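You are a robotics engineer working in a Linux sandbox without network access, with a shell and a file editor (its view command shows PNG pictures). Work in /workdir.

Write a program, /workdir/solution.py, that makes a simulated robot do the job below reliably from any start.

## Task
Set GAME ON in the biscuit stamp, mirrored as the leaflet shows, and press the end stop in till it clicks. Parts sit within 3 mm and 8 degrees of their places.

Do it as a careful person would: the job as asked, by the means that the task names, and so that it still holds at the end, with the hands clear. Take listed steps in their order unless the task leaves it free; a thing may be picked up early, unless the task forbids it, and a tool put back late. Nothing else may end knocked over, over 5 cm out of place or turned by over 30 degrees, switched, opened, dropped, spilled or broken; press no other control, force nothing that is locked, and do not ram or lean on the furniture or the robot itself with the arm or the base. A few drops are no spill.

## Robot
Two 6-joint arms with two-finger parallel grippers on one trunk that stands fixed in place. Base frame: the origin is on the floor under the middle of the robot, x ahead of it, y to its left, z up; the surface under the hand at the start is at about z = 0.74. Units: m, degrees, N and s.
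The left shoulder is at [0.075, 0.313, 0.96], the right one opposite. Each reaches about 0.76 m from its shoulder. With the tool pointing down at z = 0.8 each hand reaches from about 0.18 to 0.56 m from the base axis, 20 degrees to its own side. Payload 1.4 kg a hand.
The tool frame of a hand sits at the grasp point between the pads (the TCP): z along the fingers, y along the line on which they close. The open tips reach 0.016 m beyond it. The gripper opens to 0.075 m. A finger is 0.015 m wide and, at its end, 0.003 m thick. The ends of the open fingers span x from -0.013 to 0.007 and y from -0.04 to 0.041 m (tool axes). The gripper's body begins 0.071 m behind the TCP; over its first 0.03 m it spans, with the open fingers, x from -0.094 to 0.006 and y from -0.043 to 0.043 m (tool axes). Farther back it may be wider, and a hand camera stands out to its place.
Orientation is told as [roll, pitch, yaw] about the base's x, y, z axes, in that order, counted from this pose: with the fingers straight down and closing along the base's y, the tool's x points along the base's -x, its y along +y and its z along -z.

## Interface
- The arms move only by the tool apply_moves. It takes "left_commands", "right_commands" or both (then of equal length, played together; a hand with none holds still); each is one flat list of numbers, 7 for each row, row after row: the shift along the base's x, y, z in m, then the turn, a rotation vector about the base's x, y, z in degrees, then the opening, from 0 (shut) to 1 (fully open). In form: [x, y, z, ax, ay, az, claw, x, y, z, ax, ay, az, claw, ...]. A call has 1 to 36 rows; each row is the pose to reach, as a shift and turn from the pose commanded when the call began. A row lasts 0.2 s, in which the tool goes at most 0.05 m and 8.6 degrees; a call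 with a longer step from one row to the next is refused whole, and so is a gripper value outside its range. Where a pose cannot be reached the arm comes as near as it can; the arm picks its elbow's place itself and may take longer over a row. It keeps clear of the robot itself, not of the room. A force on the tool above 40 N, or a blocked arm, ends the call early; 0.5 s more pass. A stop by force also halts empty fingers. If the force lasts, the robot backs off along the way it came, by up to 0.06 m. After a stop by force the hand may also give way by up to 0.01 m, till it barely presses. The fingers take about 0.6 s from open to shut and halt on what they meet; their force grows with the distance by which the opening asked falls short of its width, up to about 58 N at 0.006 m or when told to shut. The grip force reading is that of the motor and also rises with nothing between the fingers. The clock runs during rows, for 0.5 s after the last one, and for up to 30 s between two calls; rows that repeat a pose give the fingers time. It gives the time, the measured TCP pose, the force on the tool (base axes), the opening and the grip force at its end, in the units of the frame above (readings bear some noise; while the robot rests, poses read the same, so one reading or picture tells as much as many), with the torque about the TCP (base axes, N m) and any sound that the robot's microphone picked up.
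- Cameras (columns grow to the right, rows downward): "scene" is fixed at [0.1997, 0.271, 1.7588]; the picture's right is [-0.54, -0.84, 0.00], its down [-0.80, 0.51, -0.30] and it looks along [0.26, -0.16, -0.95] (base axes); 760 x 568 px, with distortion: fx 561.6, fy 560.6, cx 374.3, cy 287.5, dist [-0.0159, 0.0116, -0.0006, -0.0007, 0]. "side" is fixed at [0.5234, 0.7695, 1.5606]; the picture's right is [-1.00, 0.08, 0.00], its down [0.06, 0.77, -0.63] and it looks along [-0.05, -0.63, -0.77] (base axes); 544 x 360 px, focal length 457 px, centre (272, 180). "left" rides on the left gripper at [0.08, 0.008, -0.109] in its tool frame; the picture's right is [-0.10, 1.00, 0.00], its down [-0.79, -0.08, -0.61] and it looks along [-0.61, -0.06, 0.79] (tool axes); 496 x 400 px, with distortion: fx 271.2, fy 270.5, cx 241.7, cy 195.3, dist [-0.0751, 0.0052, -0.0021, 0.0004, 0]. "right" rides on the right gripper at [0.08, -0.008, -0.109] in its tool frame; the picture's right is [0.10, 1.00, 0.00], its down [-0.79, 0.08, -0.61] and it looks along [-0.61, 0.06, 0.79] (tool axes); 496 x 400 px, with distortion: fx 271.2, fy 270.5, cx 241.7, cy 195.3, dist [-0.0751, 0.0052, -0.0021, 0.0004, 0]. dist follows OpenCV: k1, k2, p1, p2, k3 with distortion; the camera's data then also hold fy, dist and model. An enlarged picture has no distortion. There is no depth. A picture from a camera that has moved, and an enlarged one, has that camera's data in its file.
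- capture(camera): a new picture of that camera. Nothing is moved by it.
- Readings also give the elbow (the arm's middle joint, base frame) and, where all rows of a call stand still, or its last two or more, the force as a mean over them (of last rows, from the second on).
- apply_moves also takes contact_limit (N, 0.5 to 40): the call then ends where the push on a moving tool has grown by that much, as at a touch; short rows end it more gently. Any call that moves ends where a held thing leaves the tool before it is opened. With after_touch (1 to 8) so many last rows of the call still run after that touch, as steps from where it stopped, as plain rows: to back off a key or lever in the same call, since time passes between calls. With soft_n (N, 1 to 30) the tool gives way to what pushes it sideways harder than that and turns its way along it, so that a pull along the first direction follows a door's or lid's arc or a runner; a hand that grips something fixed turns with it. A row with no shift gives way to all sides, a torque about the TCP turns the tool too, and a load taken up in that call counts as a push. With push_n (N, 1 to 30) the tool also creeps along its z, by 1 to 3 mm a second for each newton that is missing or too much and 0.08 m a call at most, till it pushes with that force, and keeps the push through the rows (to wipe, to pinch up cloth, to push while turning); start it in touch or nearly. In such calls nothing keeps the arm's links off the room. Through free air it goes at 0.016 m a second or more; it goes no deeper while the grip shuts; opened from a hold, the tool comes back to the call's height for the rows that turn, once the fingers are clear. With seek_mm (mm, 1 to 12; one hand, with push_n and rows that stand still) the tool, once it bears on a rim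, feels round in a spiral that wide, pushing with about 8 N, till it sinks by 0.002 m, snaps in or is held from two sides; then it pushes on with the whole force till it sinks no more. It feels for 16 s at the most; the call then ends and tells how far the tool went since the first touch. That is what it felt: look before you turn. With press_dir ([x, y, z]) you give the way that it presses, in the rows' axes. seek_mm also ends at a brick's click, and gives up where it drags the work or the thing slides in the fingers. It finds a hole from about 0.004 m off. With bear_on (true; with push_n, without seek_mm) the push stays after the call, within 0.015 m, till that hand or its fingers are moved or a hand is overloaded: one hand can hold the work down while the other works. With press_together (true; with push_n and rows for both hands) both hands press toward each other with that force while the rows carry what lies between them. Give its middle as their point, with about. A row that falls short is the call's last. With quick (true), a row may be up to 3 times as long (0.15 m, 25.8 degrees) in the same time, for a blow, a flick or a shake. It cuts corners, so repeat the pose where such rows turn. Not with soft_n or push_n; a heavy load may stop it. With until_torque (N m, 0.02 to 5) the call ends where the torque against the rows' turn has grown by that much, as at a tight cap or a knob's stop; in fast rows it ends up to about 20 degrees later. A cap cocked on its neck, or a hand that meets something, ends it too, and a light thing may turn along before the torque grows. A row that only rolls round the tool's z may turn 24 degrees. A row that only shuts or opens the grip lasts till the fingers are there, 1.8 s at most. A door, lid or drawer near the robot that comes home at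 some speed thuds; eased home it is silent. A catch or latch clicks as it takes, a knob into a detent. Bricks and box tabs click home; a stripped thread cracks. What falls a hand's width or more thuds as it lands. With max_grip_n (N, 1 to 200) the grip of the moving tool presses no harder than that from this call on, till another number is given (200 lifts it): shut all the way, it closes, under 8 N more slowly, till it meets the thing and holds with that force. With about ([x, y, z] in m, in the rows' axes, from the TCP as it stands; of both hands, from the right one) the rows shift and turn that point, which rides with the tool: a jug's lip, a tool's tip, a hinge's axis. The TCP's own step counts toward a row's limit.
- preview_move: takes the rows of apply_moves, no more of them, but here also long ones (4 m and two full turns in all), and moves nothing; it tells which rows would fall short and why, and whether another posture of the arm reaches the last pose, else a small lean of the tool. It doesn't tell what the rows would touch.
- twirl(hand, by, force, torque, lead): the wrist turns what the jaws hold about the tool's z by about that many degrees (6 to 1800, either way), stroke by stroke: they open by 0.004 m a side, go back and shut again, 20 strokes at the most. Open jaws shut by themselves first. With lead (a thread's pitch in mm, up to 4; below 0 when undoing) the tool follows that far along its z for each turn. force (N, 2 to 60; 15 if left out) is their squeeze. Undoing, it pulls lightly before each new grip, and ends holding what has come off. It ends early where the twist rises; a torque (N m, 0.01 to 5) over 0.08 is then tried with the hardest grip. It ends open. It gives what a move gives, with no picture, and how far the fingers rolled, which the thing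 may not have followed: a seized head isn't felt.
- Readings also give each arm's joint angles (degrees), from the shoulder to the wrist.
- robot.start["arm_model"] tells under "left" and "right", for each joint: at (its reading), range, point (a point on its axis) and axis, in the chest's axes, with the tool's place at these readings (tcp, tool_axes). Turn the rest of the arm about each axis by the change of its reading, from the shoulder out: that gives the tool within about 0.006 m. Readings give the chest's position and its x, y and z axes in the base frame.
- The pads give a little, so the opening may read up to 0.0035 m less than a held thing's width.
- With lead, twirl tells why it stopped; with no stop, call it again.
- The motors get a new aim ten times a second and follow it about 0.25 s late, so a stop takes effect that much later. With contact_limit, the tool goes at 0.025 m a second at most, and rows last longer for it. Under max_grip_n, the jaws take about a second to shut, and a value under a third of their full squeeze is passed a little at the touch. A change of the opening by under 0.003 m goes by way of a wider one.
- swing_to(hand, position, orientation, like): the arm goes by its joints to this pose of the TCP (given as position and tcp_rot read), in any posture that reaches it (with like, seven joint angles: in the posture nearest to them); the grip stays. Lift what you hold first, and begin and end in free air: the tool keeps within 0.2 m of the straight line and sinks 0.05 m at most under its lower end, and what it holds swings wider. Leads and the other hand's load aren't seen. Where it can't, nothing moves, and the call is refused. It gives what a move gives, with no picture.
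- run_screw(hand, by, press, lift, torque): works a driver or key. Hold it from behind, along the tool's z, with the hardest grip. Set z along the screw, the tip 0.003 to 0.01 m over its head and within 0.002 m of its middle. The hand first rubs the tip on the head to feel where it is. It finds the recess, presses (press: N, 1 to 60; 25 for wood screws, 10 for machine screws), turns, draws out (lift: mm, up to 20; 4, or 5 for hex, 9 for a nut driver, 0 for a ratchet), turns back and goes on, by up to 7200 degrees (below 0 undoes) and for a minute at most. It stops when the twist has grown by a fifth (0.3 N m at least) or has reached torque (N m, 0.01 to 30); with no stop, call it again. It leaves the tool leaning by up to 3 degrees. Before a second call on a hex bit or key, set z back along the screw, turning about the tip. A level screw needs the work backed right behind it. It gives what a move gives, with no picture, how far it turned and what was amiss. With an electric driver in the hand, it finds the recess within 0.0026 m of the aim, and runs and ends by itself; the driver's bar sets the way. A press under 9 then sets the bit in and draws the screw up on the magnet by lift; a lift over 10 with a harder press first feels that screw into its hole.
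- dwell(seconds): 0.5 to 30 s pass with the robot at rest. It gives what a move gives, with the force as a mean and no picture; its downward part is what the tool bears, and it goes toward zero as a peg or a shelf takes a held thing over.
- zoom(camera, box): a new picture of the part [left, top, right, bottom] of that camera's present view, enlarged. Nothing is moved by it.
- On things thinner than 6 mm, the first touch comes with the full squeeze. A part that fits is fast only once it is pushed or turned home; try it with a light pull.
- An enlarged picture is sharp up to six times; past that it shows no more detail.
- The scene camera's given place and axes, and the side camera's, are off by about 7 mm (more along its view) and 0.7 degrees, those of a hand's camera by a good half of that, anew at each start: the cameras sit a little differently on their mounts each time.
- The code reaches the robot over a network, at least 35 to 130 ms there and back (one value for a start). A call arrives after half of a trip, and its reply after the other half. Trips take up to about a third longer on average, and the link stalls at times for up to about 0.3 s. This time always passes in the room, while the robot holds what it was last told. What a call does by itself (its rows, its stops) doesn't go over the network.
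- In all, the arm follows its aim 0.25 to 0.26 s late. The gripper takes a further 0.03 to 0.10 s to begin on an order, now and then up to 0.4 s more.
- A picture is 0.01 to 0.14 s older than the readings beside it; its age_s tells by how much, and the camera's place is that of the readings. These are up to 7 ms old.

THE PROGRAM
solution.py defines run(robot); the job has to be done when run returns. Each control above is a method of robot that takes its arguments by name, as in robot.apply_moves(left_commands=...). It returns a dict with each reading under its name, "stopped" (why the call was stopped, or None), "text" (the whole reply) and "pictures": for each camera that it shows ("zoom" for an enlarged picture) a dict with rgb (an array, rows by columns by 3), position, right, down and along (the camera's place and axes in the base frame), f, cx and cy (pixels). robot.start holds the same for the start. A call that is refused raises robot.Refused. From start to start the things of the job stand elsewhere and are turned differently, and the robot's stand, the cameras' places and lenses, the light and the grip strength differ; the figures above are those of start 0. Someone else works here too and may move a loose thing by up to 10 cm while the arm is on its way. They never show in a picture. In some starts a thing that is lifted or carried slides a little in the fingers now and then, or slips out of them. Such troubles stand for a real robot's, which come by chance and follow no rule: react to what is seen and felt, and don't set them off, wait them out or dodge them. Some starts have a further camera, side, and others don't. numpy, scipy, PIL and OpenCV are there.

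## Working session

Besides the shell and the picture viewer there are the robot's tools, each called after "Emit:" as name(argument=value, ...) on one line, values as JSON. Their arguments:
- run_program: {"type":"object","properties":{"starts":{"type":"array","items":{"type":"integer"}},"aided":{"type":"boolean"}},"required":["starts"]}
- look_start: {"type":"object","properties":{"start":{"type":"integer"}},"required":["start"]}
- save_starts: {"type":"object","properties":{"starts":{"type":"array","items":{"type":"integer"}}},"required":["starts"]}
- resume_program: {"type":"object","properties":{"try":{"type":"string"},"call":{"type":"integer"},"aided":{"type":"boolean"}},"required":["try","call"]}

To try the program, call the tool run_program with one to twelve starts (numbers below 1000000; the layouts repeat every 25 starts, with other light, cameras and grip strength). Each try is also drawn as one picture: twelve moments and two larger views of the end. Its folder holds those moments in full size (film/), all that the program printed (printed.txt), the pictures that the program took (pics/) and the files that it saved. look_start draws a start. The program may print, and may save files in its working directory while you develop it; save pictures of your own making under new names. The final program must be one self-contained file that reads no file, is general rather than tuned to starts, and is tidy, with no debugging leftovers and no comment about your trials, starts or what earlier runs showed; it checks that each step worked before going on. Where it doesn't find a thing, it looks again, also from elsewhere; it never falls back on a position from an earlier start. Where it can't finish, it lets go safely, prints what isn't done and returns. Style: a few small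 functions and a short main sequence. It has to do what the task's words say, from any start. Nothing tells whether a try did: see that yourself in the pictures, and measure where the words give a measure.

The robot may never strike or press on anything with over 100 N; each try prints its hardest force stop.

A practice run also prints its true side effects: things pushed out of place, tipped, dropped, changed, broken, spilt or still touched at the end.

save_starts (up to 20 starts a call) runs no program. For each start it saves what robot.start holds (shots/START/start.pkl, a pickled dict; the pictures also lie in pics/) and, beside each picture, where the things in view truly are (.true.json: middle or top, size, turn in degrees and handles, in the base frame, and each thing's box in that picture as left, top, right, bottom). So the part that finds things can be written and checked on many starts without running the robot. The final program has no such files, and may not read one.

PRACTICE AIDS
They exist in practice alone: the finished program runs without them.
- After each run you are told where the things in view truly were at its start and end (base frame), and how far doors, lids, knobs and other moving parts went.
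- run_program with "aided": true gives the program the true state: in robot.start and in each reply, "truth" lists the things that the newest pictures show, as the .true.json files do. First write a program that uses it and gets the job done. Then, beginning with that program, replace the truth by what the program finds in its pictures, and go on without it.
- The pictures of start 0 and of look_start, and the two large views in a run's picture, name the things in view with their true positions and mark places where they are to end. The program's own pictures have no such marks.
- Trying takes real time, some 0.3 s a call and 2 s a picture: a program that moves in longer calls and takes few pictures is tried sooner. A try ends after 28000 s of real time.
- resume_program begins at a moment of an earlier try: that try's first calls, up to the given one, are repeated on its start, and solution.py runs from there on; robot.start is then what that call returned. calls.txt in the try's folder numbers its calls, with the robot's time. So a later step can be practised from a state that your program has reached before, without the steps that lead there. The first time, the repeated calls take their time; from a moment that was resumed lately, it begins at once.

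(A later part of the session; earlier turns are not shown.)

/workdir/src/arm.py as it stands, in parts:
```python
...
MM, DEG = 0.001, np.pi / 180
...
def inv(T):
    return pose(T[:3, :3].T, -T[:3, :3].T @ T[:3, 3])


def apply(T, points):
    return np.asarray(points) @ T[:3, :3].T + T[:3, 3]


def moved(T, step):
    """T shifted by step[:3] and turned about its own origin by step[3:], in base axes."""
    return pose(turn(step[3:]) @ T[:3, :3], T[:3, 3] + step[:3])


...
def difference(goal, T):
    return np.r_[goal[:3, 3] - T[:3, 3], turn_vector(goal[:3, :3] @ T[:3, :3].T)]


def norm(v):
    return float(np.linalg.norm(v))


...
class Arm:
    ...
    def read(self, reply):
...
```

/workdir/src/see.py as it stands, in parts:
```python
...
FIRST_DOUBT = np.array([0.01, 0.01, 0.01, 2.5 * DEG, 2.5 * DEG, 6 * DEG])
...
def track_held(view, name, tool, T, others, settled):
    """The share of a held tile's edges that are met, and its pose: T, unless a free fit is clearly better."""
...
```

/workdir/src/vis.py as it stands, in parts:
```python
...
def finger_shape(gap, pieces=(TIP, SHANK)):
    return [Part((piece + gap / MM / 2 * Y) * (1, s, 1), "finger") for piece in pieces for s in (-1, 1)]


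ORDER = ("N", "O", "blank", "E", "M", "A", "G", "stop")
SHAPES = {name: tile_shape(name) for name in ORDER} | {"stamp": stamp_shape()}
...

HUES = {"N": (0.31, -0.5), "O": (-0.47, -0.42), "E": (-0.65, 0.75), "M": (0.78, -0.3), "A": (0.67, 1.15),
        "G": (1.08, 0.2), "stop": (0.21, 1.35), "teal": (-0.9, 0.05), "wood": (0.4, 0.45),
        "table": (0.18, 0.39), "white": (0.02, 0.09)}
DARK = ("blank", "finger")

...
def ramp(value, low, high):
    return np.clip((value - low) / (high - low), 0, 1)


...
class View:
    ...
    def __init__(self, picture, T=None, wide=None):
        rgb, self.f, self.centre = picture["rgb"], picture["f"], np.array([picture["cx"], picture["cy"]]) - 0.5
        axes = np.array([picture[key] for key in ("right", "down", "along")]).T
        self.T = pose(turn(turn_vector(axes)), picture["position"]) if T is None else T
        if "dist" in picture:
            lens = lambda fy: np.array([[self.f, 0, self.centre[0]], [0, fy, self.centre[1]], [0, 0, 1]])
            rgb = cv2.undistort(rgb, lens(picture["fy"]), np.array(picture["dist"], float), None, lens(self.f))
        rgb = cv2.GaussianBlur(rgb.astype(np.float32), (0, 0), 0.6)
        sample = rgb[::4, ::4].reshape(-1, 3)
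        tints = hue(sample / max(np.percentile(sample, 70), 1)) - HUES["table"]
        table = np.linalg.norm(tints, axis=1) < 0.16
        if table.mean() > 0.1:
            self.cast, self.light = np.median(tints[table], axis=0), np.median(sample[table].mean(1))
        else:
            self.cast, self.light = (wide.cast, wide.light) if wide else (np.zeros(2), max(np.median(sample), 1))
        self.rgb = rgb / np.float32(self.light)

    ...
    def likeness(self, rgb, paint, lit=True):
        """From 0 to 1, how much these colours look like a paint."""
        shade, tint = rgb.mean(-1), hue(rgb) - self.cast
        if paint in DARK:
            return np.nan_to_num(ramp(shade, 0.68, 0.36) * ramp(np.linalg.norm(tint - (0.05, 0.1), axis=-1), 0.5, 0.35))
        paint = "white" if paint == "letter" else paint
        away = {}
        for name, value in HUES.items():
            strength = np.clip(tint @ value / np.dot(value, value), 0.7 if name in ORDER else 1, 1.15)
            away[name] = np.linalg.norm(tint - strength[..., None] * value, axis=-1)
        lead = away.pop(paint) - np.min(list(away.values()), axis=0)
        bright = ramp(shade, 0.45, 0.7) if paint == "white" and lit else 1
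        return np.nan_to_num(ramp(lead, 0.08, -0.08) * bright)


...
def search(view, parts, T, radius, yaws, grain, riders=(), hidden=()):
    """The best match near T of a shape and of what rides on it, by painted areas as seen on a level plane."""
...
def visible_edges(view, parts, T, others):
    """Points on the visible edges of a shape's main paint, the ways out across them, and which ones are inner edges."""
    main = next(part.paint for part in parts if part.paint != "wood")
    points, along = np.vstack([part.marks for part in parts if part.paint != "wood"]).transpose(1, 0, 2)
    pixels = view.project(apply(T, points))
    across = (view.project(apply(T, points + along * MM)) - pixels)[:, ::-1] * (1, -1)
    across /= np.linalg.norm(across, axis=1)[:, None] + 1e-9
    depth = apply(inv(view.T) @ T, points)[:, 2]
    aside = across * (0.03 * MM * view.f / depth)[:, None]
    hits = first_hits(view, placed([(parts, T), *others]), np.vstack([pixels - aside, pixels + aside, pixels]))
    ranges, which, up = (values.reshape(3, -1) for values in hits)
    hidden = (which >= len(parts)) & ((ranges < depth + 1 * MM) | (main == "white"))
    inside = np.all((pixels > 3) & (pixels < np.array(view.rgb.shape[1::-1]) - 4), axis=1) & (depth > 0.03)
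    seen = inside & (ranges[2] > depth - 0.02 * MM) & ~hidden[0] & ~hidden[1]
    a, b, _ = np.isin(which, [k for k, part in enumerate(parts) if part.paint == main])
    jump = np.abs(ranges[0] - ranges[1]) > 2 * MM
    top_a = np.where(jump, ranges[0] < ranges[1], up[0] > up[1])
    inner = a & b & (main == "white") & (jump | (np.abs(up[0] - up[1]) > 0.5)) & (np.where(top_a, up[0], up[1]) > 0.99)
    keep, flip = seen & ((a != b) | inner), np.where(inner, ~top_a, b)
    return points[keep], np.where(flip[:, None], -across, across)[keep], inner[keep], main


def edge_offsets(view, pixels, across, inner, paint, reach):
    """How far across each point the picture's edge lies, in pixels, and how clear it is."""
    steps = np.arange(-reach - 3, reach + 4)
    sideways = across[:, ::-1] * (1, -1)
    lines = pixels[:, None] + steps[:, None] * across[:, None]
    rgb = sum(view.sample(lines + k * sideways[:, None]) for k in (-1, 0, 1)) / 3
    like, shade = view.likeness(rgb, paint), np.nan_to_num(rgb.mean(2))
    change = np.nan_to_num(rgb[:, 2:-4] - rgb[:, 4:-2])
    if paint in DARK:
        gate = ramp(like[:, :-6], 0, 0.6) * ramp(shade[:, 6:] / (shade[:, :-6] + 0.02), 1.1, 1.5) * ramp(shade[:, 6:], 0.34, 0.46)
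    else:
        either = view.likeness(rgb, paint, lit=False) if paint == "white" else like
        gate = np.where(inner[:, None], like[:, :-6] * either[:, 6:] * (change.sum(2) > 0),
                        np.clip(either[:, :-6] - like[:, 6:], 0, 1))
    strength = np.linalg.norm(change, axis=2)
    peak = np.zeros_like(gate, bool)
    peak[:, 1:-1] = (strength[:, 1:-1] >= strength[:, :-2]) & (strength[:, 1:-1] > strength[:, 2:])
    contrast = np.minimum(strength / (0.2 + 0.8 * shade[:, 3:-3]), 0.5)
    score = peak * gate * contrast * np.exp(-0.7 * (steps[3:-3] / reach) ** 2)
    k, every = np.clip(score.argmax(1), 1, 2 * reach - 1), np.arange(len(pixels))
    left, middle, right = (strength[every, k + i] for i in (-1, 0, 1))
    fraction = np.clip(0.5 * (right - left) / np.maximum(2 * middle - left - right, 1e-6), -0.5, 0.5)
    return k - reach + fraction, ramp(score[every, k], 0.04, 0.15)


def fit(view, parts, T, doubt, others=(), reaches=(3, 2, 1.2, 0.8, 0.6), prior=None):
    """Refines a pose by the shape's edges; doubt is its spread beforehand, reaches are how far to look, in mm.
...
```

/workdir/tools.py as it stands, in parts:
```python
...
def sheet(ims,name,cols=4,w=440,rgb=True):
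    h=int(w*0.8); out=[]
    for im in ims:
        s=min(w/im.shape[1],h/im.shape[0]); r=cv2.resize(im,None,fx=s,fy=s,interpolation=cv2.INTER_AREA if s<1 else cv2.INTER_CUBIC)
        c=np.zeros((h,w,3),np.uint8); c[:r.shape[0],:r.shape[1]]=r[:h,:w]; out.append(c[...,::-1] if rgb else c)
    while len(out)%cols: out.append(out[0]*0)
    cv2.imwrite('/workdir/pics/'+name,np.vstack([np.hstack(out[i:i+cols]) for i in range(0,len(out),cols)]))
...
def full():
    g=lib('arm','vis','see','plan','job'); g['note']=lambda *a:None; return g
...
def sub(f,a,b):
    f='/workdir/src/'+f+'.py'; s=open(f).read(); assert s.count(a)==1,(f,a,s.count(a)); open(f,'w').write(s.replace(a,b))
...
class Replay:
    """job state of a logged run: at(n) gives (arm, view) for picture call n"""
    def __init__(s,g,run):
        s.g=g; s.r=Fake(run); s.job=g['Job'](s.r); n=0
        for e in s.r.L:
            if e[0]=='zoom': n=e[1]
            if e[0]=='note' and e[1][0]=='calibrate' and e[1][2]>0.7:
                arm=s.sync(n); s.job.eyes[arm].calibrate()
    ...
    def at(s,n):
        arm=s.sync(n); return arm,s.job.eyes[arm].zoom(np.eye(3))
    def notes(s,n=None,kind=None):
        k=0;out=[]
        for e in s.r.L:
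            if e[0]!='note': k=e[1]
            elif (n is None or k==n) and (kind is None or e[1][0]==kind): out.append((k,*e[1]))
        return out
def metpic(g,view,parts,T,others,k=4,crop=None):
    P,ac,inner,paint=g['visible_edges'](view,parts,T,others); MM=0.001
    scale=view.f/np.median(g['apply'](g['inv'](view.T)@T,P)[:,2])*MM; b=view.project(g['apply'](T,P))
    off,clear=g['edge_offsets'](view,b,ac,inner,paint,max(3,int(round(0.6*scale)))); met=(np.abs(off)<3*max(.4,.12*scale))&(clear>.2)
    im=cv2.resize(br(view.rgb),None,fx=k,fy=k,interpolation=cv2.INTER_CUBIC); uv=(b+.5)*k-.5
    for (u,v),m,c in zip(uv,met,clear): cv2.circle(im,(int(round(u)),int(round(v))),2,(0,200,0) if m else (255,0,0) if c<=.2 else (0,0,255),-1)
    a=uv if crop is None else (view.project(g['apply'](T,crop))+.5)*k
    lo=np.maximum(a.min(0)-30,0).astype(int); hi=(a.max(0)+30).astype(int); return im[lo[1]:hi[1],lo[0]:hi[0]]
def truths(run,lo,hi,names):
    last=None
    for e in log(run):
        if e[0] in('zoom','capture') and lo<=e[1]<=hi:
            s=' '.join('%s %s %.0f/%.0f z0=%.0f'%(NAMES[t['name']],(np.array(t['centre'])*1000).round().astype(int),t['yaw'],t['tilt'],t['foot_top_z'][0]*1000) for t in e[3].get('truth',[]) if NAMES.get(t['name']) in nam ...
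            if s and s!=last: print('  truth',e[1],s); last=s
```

View /workdir/pics/a.png

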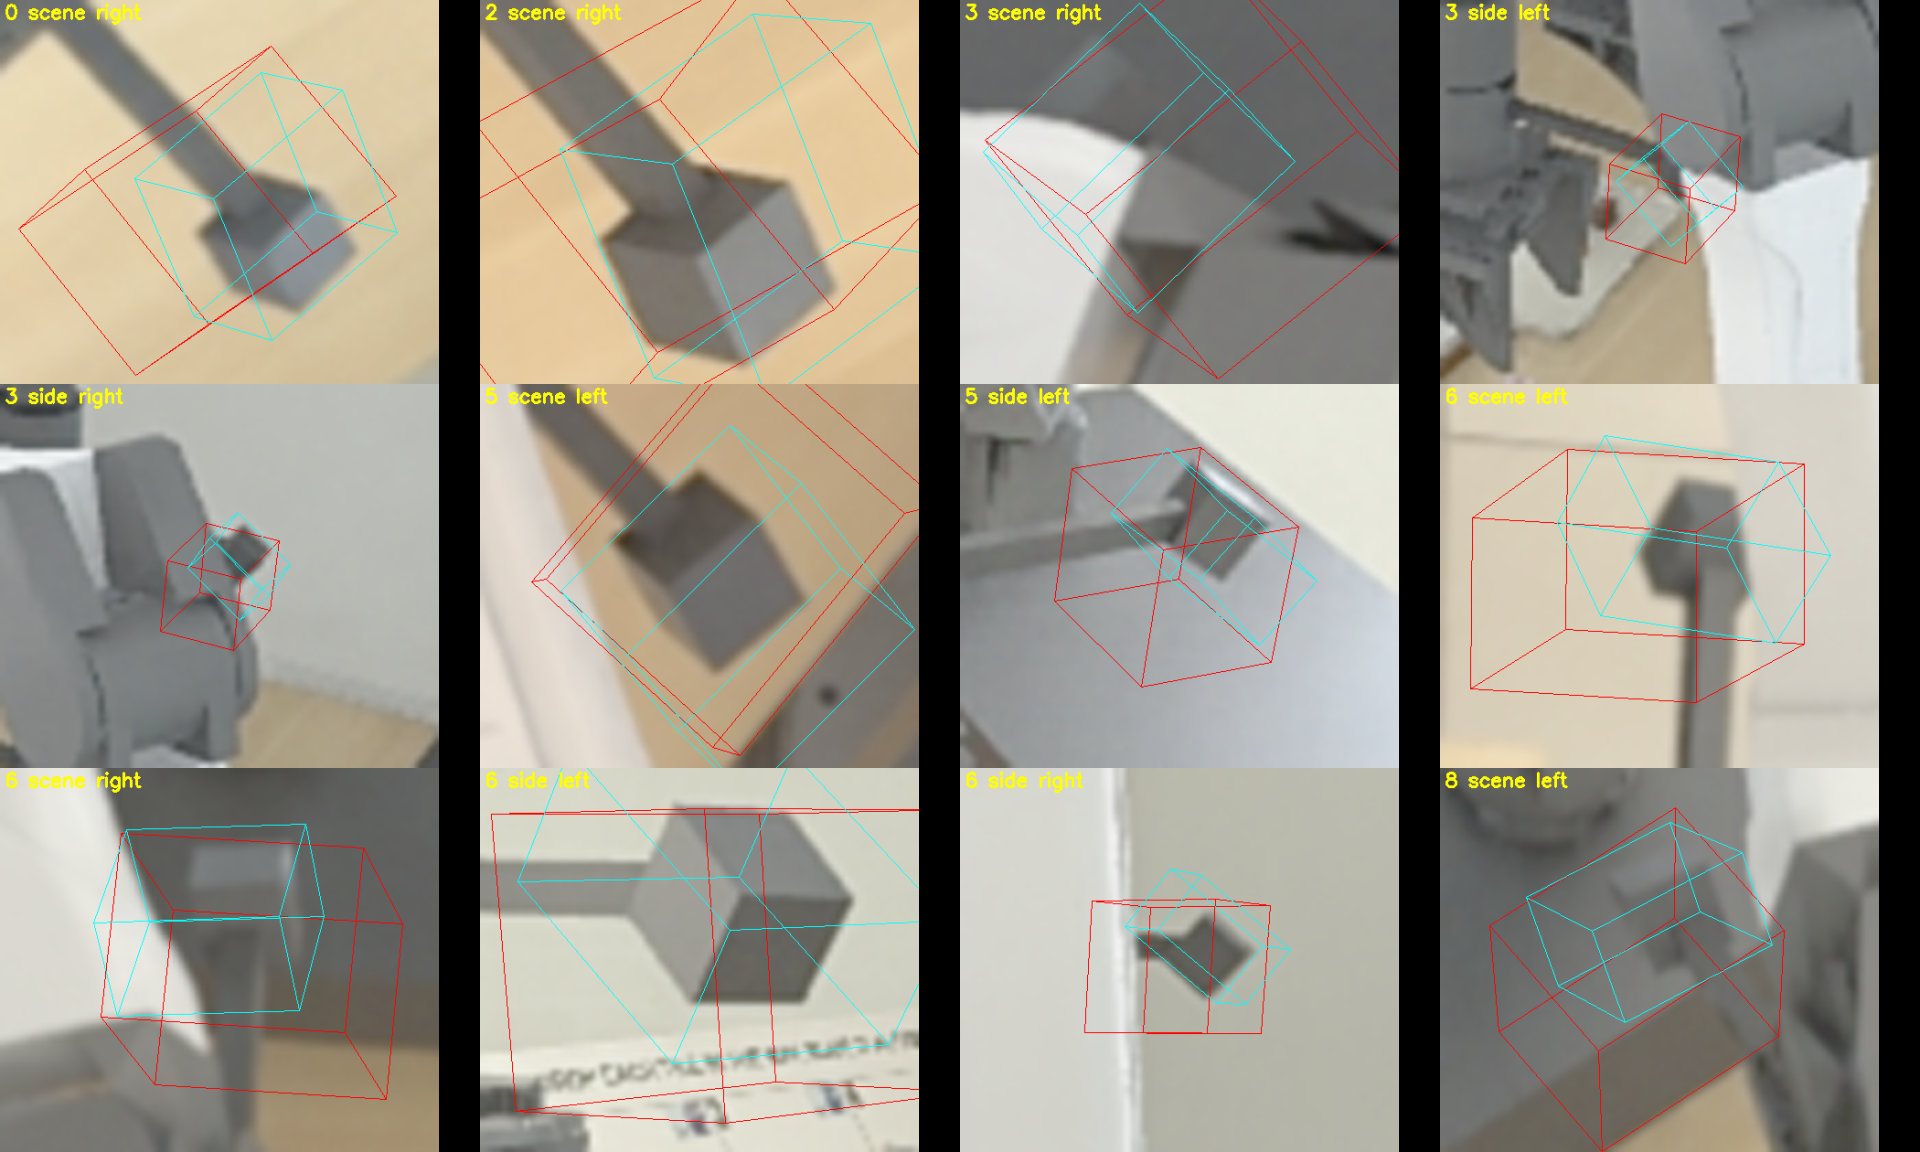

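```bash
cd /workdir; export OMP_NUM_THREADS=1; rm -rf src_old; cp -r src src_old; python3 - <<'E'
from tools import *
# colours
sub('vis','''HUES = {"N": (0.31, -0.5), "O": (-0.47, -0.42), "E": (-0.65, 0.75), "M": (0.78, -0.3), "A": (0.67, 1.15),
        "G": (1.08, 0.2), "stop": (0.21, 1.35), "teal": (-0.9, 0.05), "wood": (0.4, 0.45),
        "table": (0.18, 0.39), "white": (0.02, 0.09)}
''','''HUES = {name: np.reshape(pale_and_deep, (2, 2)) for name, pale_and_deep in {
    "N": (0.2, -0.33, 0.42, -0.68), "O": (-0.3, -0.27, -0.65, -0.5), "E": (-0.38, 0.47, -0.85, 0.95),
    "M": (0.5, -0.18, 0.88, -0.38), "A": (0.53, 0.55, 0.74, 1.6), "G": (0.8, 0.13, 1.4, 0.3),
    "stop": (0.16, 0.88, 0.23, 1.7), "teal": (-0.8, 0.04, -1.05, 0.05), "wood": (0.35, 0.4, 0.4, 0.5),
    "table": (0.18, 0.39, 0.21, 0.45), "white": (0.02, 0.09, 0.03, 0.1)}.items()}
''')
sub('vis','''- HUES["table"]
''','''- HUES["table"][0]
''')
sub('vis','''        for name, value in HUES.items():
            strength = np.clip(tint @ value / np.dot(value, value), 0.7 if name in ORDER else 1, 1.15)
            away[name] = np.linalg.norm(tint - strength[..., None] * value, axis=-1)
''','''        for name, (pale, deep) in HUES.items():
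            depth = np.clip((tint - pale) @ (deep - pale) / norm(deep - pale) ** 2, 0, 1)
            away[name] = np.linalg.norm(tint - pale - depth[..., None] * (deep - pale), axis=-1)
''')
# glare
sub('vis','''    a, b, _ = np.isin(which, [k for k, part in enumerate(parts) if part.paint == main])
    jump = np.abs(ranges[0] - ranges[1]) > 2 * MM
    top_a = np.where(jump, ranges[0] < ranges[1], up[0] > up[1])
    inner = a & b & (main == "white") & (jump | (np.abs(up[0] - up[1]) > 0.5)) & (np.where(top_a, up[0], up[1]) > 0.99)
    keep, flip = seen & ((a != b) | inner), np.where(inner, ~top_a, b)
''','''    painted = np.isin(which[:2], [k for k, part in enumerate(parts) if part.paint == main])
    if main == "white":
        (a, b), jump = painted, np.abs(ranges[0] - ranges[1]) > 2 * MM
        top_a = np.where(jump, ranges[0] < ranges[1], up[0] > up[1])
        inner = a & b & (jump | (np.abs(up[0] - up[1]) > 0.5)) & (np.where(top_a, up[0], up[1]) > 0.99)
        flip = np.where(inner, ~top_a, b)
    else:
        eye = apply(inv(T), view.T[:3, 3])
        a, b = painted & ~((up[:2] > 0.99) & (eye[2] - points[:, 2] < 0.33 * norm(eye)))
        inner, flip = (a != b) & painted.all(0), b
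    keep = seen & ((a != b) | inner)
''')
sub('vis','''    """Points on the visible edges of a shape's main paint, the ways out across them, and which ones are inner edges."""''',
'''    """Points on the visible edges of a shape's main paint, the ways out across them, and which ones are inner edges.
    A tile's top shows no colour when it is seen at a glancing angle."""''')
sub('vis','''        gate = ramp(like[:, :-6], 0, 0.6) * ramp(shade[:, 6:] / (shade[:, :-6] + 0.02), 1.1, 1.5) * ramp(shade[:, 6:], 0.34, 0.46)
    else:
        either = view.likeness(rgb, paint, lit=False) if paint == "white" else like
        gate = np.where(inner[:, None], like[:, :-6] * either[:, 6:] * (change.sum(2) > 0),
                        np.clip(either[:, :-6] - like[:, 6:], 0, 1))
''','''        gate = ramp(like[:, :-6], 0, 0.6) * ramp(shade[:, 6:] / (shade[:, :-6] + 0.02), 1.1, 1.5)
        gate *= np.maximum(ramp(shade[:, 6:], 0.34, 0.46), inner[:, None])
    elif paint == "white":
        either = view.likeness(rgb, paint, lit=False)
        gate = np.where(inner[:, None], like[:, :-6] * either[:, 6:] * (change.sum(2) > 0),
                        np.clip(either[:, :-6] - like[:, 6:], 0, 1))
    else:
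        gate = np.clip(like[:, :-6] - like[:, 6:] * ~inner[:, None], 0, 1)
''')
E
cat > b4.py <<'E'
# hand-view tile fits, old (src_old) against new
from tools import *
import sys
def load(d):
    g={}; exec(compile(''.join(open(f'/workdir/{d}/{n}.py').read() for n in ('arm','vis','see','plan','job')),'lib','exec'),g); g['note']=lambda *a:None; return g
g=load('src'); globals().update(g)
for run in sys.argv[1:]:
    R=Replay(g,run); N=R.notes(); out=[]
    for i,x in enumerate(N):
        if x[1]=='see_tile':
            arm,view=R.at(x[0]); f=[(finger_shape(arm.gap),arm.T)]
            _,T=search(view,SHAPES[x[2]],x[4],.01,[-4*DEG,0,4*DEG],.7*MM,hidden=f); s,T=fit(view,SHAPES[x[2]],T,FIRST_DOUBT,f,(5,3,2,1.2,.8,.6))
            out.append((x[0],'t',x[2],x[3],s,difference(T,x[4])/([MM]*3+[DEG]*3)))
        if x[1]=='closing': at=x[2]
        if x[1]=='see_held' and N[i-1][1]!='see_stamp':
            arm,view=R.at(x[0]); f=[(finger_shape(arm.gap),arm.T)]
            T0=moved(x[4],-x[5]*([MM]*3+[DEG]*3))
            s,T=track_held(view,x[2],arm.T,arm.T@T0,f,False)
            out.append((x[0],'h',x[2],x[3],s,difference(inv(arm.T)@T,x[4])/([MM]*3+[DEG]*3)))
    print(run,len(out),'mean share %.2f -> %.2f'%tuple(np.mean([o[3:5] for o in out],0)))
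    for o in out:
        if abs(o[3]-o[4])>.12 or o[4]<.5 or norm(o[5][:3])>1.5: print('  ',*o[:3],'%.2f %.2f'%o[3:5],o[5].round(1))
E
python3 b4.py 011_start25 011_start30 > /tmp/a & python3 b4.py 011_start26 011_start32 > /tmp/b; wait; cat /tmp/a; awk '!/ A 0\.[012]/ || c++<6' /tmp/b
```

```text
011_start25 48 mean share 0.78 -> 0.81
   14 t N 0.00 0.00 [-9.8 -9.8  0.  -0.   0.  -4. ]
   528 t A 0.72 0.90 [ 0.1  0.  -0.2  0.1  0.3 -0.1]
   533 h A 0.47 0.70 [ 0.  -0.  -0.1 -0.1  0.   0.1]
   546 t A 0.49 0.66 [ 0.1  0.2  0.6 -1.3 -0.1 -0. ]
   559 h A 0.71 0.88 [ 0.   0.  -0.2 -0.  -0.1 -0. ]
   704 h stop 0.63 0.79 [ 0.1  0.  -0.1  0.1  0.1 -0. ]
011_start30 16 mean share 0.80 -> 0.79
   14 t N 0.78 0.79 [-5.2  4.8  7.7 -0.2  0.  -0. ]
   16 t N 0.95 0.95 [-5.2  5.1  7.7 -0.1  0.  -0. ]
   25 h N 0.75 0.75 [ 2.9  0.7 -9.7  0.2 -0.2 -0. ]
   47 t N 0.64 0.64 [-3.4  2.1  9.6 -0.  -0.   0.1]
   49 t N 0.96 0.96 [-3.7  2.2  9.7 -0.1 -0.1  0. ]
   52 t N 0.91 0.91 [-3.7  2.3  9.6 -0.1 -0.   0.1]
   60 h N 0.87 0.90 [ 3.1  0.7 -9.9  0.2  0.1  0. ]
   246 t E 0.37 0.14 [-2.5  1.1  0.8 -0.9 -0.4  0.1]
011_start26 35 mean share 0.52 -> 0.67
   75 t O 0.76 0.76 [ 4.2  0.1 -3.4  0.2 -0.2 -0.1]
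   77 t O 0.76 0.69 [ 4.2  0.1 -3.3  0.3 -0.2 -0.1]
   79 t O 0.77 0.77 [ 4.2  0.1 -3.4  0.3 -0.2 -0.1]
   84 h O 0.95 0.89 [-3.8  1.   3.3  0.3 -0.2  0.2]
   136 t blank 0.72 0.73 [ 2.9  4.6 -1.1  0.3 -0.2 -0.1]
   138 t blank 0.73 0.75 [ 3.2  4.8 -1.2  0.5 -0.4 -0.1]
   140 t blank 0.73 0.76 [ 3.   4.8 -1.2  0.5 -0.2 -0. ]
   145 h blank 0.73 0.60 [-3.5  1.1  2.9  0.3  0.4  0.2]
   228 t E 0.86 0.88 [ 3.9  1.6 -3.4  0.3 -0.  -0.1]
   230 t E 0.88 0.88 [ 3.9  1.4 -3.4  0.3 -0.1 -0.1]
   236 h E 0.82 0.66 [-2.3  1.   0.8  0.6 -0.1  0. ]
   285 t M 0.65 0.65 [ 4.2 -0.6 -3.4  0.2 -0.2 -0.1]
   287 t M 0.72 0.73 [ 4.2 -0.6 -3.3  0.2 -0.3 -0.1]
   293 h M 0.90 0.73 [-2.7  1.   1.4  0.5 -0.3  0.1]
   346 t A 0.12 0.54 [3.8 0.8 1.3 0.  1.7 1.3]
   354 t A 0.21 0.52 [3.6 0.7 1.6 0.6 1.5 2.1]
   362 t A 0.10 0.55 [ 3.3  0.   2.8  2.4 -0.1 -0.3]
   370 t A 0.18 0.55 [3.8 0.3 2.1 0.2 1.5 1.2]
   378 t A 0.14 0.58 [ 2.6  0.4  1.3  2.1  1.3 -0.1]
   386 t A 0.20 0.49 [3.8 0.6 2.  0.5 1.6 1.6]
011_start32 46 mean share 0.64 -> 0.82
   444 t A 0.79 0.93 [ 0.  -0.1  0.4  0.5 -0.1 -0. ]
   449 h A 0.53 0.85 [ 0.1 -0.  -0.2 -0.  -0.   0. ]
```

```bash
cd /workdir; export OMP_NUM_THREADS=1; sed -i "s/e\[1\]\[2\]>0.7:/e[1][2]>0.52:/" tools.py; python3 b4.py 011_start25 011_start30 > /tmp/a & python3 b4.py 011_start26 011_start32 > /tmp/b; wait; cat /tmp/a; awk '!/ A 0\.[012]/ || c++<3' /tmp/b; python3 - <<'E'
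from tools import *
g=full(); globals().update(g); ims=[]
for run,n,kind in (('011_start25',739,'h'),('011_start25',704,'h'),('011_start30',246,'t'),('011_start26',346,'t'),('011_start26',206,'h'),('011_start25',732,'t')):
    R=Replay(g,run); arm,view=R.at(n); f=[(finger_shape(arm.gap),arm.T)]
    x=R.notes(n,'see_held' if kind=='h' else 'see_tile')[0]
    if kind=='h':
        T0=moved(x[4],-x[5]*([MM]*3+[DEG]*3)); s,T=track_held(view,x[2],arm.T,arm.T@T0,f,False); print(n,s,difference(inv(arm.T)@T,T0)/([MM]*3+[DEG]*3))
    else:
        _,T=search(view,SHAPES[x[2]],x[4],.01,[-4*DEG,0,4*DEG],.7*MM,hidden=f); s,T=fit(view,SHAPES[x[2]],T,FIRST_DOUBT,f,(5,3,2,1.2,.8,.6)); print(n,s)
    ims.append(metpic(g,view,SHAPES[x[2]],T,f))
sheet(ims,'a.png',3,560)
E
```

```text
011_start25 48 mean share 0.78 -> 0.81
   14 t N 0.00 0.00 [-9.8 -9.8  0.  -0.   0.  -4. ]
   528 t A 0.72 0.90 [ 0.1  0.  -0.2  0.1  0.3 -0.1]
   533 h A 0.47 0.70 [ 0.  -0.  -0.1 -0.1  0.   0.1]
   546 t A 0.49 0.66 [ 0.1  0.2  0.6 -1.3 -0.1 -0. ]
   559 h A 0.71 0.88 [ 0.   0.  -0.2 -0.  -0.1 -0. ]
   704 h stop 0.63 0.79 [ 0.1  0.  -0.1  0.1  0.1 -0. ]
011_start30 16 mean share 0.80 -> 0.79
   246 t E 0.37 0.14 [-2.5  1.1  0.8 -0.9 -0.4  0.1]
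011_start26 35 mean share 0.52 -> 0.68
   346 t A 0.12 0.54 [3.8 0.8 1.3 0.  1.7 1.3]
   354 t A 0.21 0.52 [3.6 0.7 1.6 0.6 1.5 2.1]
   362 t A 0.10 0.55 [ 3.3  0.   2.8  2.4 -0.1 -0.3]
011_start32 46 mean share 0.64 -> 0.82
   444 t A 0.79 0.93 [ 0.  -0.1  0.4  0.5 -0.1 -0. ]
   449 h A 0.53 0.85 [ 0.1 -0.  -0.2 -0.  -0.   0. ]
739 0.7419456290766596 [ 2.75  0.02  1.48 -0.04 13.63  0.04]
704 0.794407546242966 [-0.14 -0.09  0.14  0.03  0.16 -0.11]
246 0.13565056899581873
346 0.5448362533776963
206 0.5674168589968065 [-2.07  0.12 -2.13 -0.09 -0.16  0.11]
732 0.6773692714120488
```

View /workdir/pics/a.png

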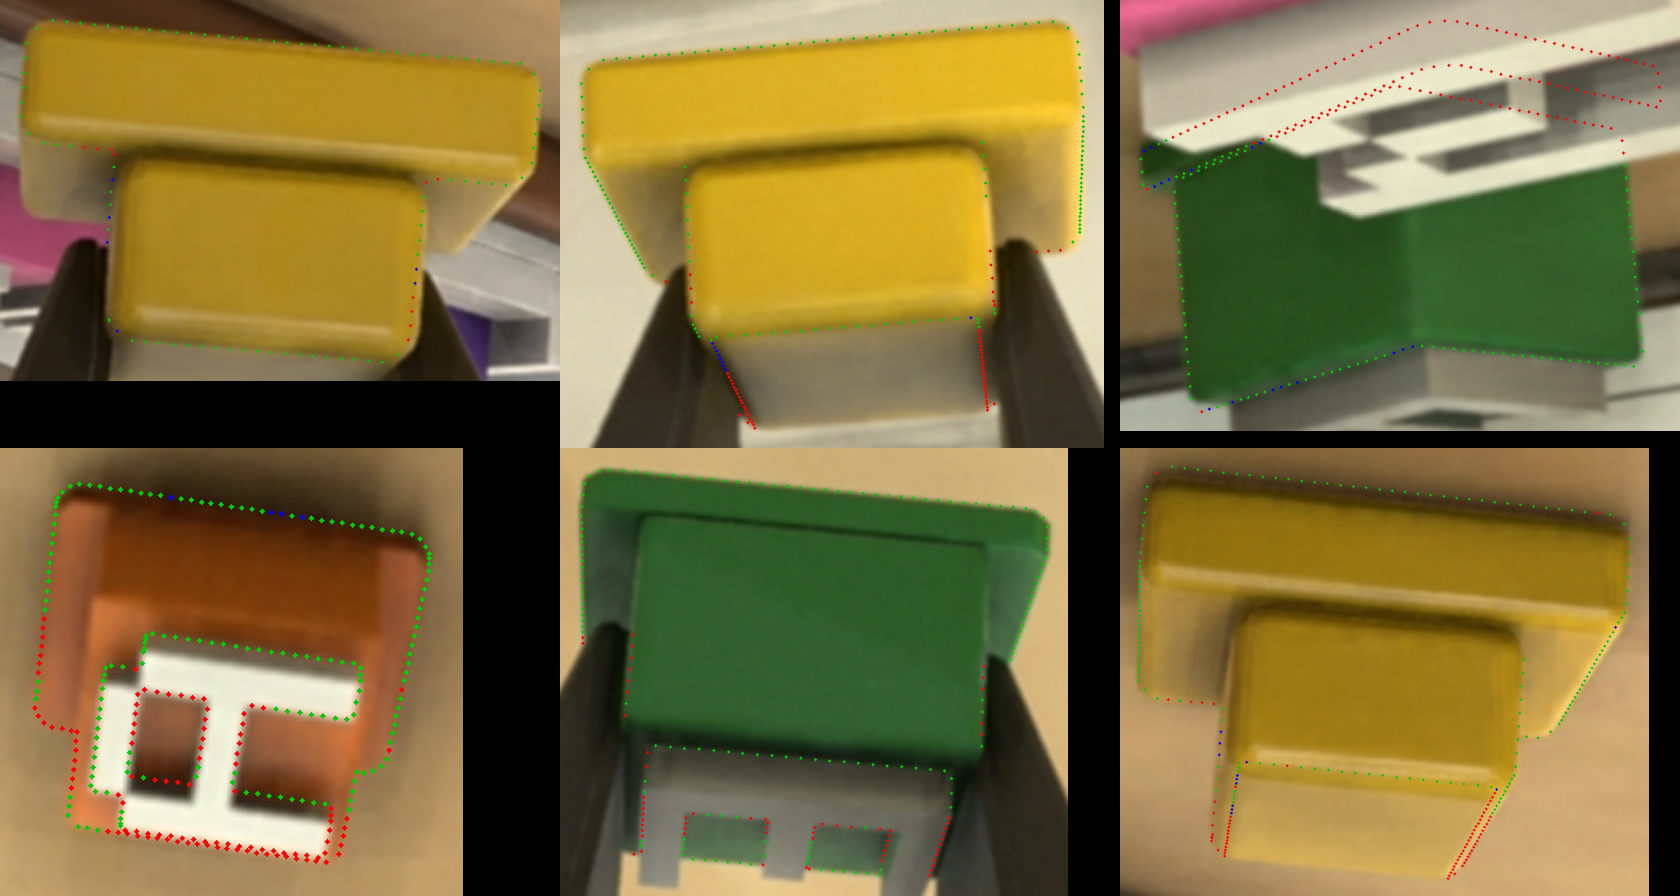

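```bash
cd /workdir; export OMP_NUM_THREADS=1; python3 - <<'E'
from tools import *
sub('vis','(up[:2] > 0.99) & (eye[2]','(up[:2] > 0.3) & (eye[2]')
g=full(); globals().update(g); ims=[]
for run,n in (('011_start25',739),('011_start25',704)):
    R=Replay(g,run); arm,view=R.at(n); f=[(finger_shape(arm.gap),arm.T)]
    x=R.notes(n,'see_held')[0]
    T0=moved(x[4],-x[5]*([MM]*3+[DEG]*3)); s,T=track_held(view,x[2],arm.T,arm.T@T0,f,False); print(n,s,difference(inv(arm.T)@T,T0)/([MM]*3+[DEG]*3))
truths('011_start32',300,352,['M'])
E
python3 lg.py 011_start32 318 352 moves plan see_held SETBACK survey
```

```text
739 0.7532805787966359 [ 0.55 -0.04 -0.02 -0.06  0.05  0.07]
704 0.8992505044996477 [-0.16 -0.1   0.16 -0.07  0.06 -0.1 ]
  truth 300 M [416 363 750] 149/0 z0=740
  truth 342 M [414 362 801] 149/1 z0=790
  truth 349 M [329  16 750] -176/0 z0=740
   319 r t=631 rows=9 cmd=[34.6 1.0 0.7] p=[510.9 -5.3 785.2] F=[-5.1 -3.9 1.0] gap=0.0  
   321 r t=634 rows=9 cmd=[33.6 3.9 -0.0] p=[544.7 -1.4 785.6] F=[-6.3 -4.1 0.6] gap=0.0  
   323 r t=638 rows=4 cmd=[6.9 0.4 -0.9] p=[550.6 0.3 784.7] F=[-6.0 -3.8 0.9] gap=0.0  
   324 r t=640 rows=10 cmd=[-3.9 4.5 82.1] p=[544.7 -1.2 835.6] F=[-0.9 0.0 -2.8] gap=0.0  
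   325 r t=648 rows=36 cmd=[-197.7 -187.2 32.5] p=[356.6 -183.9 887.3] F=[3.2 0.7 0.3] gap=0.0  
   326 r t=654 rows=26 cmd=[-143.5 -135.1 35.1] p=[213.3 -322.2 927.8] F=[2.8 0.0 0.5] gap=0.0  
329 survey E <576.2 -8.1 740.0|1.2 0.8 -172.1> <589.8 -6.2 757.3|0.9 0.9 -172.1> [15]
332 survey M <576.2 -8.1 740.0|1.2 0.8 -172.1> <436.5 364.2 740.0|-0.1 0.6 148.5> [14]
332 plan M 3.26 left <-0.8 0.0 26.1|180.0 -0.0 -0.0> 0.00 <350.0 0.0 740.0|0.0 -0.0 180.0> False
   333 l t=669 rows=36 cmd=[175.7 28.6 -89.1] p=[380.9 353.6 845.9] F=[-4.0 0.0 0.6] gap=35.9  
   334 l t=671 rows=11 cmd=[37.2 6.6 -20.7] p=[425.6 361.2 824.7] F=[-3.2 -0.8 1.2] gap=35.9  
   336 l t=674 rows=6 cmd=[-10.2 1.3 -45.6] p=[420.2 363.0 785.1] F=[0.2 1.1 1.9] gap=35.9  
   338 l t=675 rows=3 cmd=[-2.2 -0.9 -12.7] p=[418.1 362.6 772.2] F=[-0.4 0.7 1.7] gap=35.9  
   339 l t=677 rows=3 cmd=[0.2 -0.1 -7.9] p=[418.1 362.1 764.4] F=[0.1 0.6 2.0] gap=35.9  
   340 l t=679 rows=2 cmd=[0.0 0.0 0.0] p=[416.9 362.1 762.8] F=[-0.3 0.7 1.6] gap=21.4  
   341 l t=681 rows=7 cmd=[7.9 5.7 70.5] p=[414.4 363.6 814.7] F=[0.0 0.4 -2.4] gap=21.4  
342 see_held M 0.86 <-0.3 -0.1 25.2|179.9 -0.5 0.0> [-1.1 -0.1 -1.0 -0.1 -0.5 0.0]
   343 l t=688 rows=35 cmd=[-90.7 -379.7 -4.2] p=[332.1 -9.9 826.5] F=[-5.1 3.7 -0.3] gap=21.4  
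   344 l t=691 rows=5 cmd=[-0.6 6.8 -50.9] p=[329.4 1.9 788.4] F=[0.2 1.0 0.4] gap=0.0 stopped in row 5 (left hand): the held thing left the tool; the commanded pose is now the measured one 
344 SETBACK M the left arm stopped: stopped in row 5 (left hand): the held thing left the tool; the commanded pose is now the measured one
   345 l t=693 rows=6 cmd=[1.7 -5.1 60.7] p=[329.9 0.5 834.0] F=[0.0 0.0 -1.9] gap=0.0  
   346 l t=694 rows=1 cmd=[0.0 0.0 0.0] p=[296.3 267.6 890.6] F=[1.5 -1.3 -0.1] gap=0.0  
   347 l t=695 rows=2 cmd=[0.0 0.0 0.0] p=[299.7 270.3 888.8] F=[3.4 -0.4 1.4] gap=0.0  
   348 l t=701 rows=29 cmd=[-91.8 49.4 36.5] p=[213.3 322.3 927.8] F=[2.7 0.3 1.4] gap=0.0  
351 survey M <576.2 -8.1 740.0|1.2 0.8 -172.1> <346.5 16.8 738.8|0.0 0.8 -176.9> [14]
351 plan M 1.29 right <3.4 -0.0 26.9|180.0 20.0 -0.0> 0.00 <506.3 -17.5 757.0|1.2 0.8 -172.1> True
   352 r t=713 rows=36 cmd=[97.8 302.0 -91.9] p=[302.0 -26.0 835.9] F=[-2.5 -4.0 0.0] gap=35.9  
```

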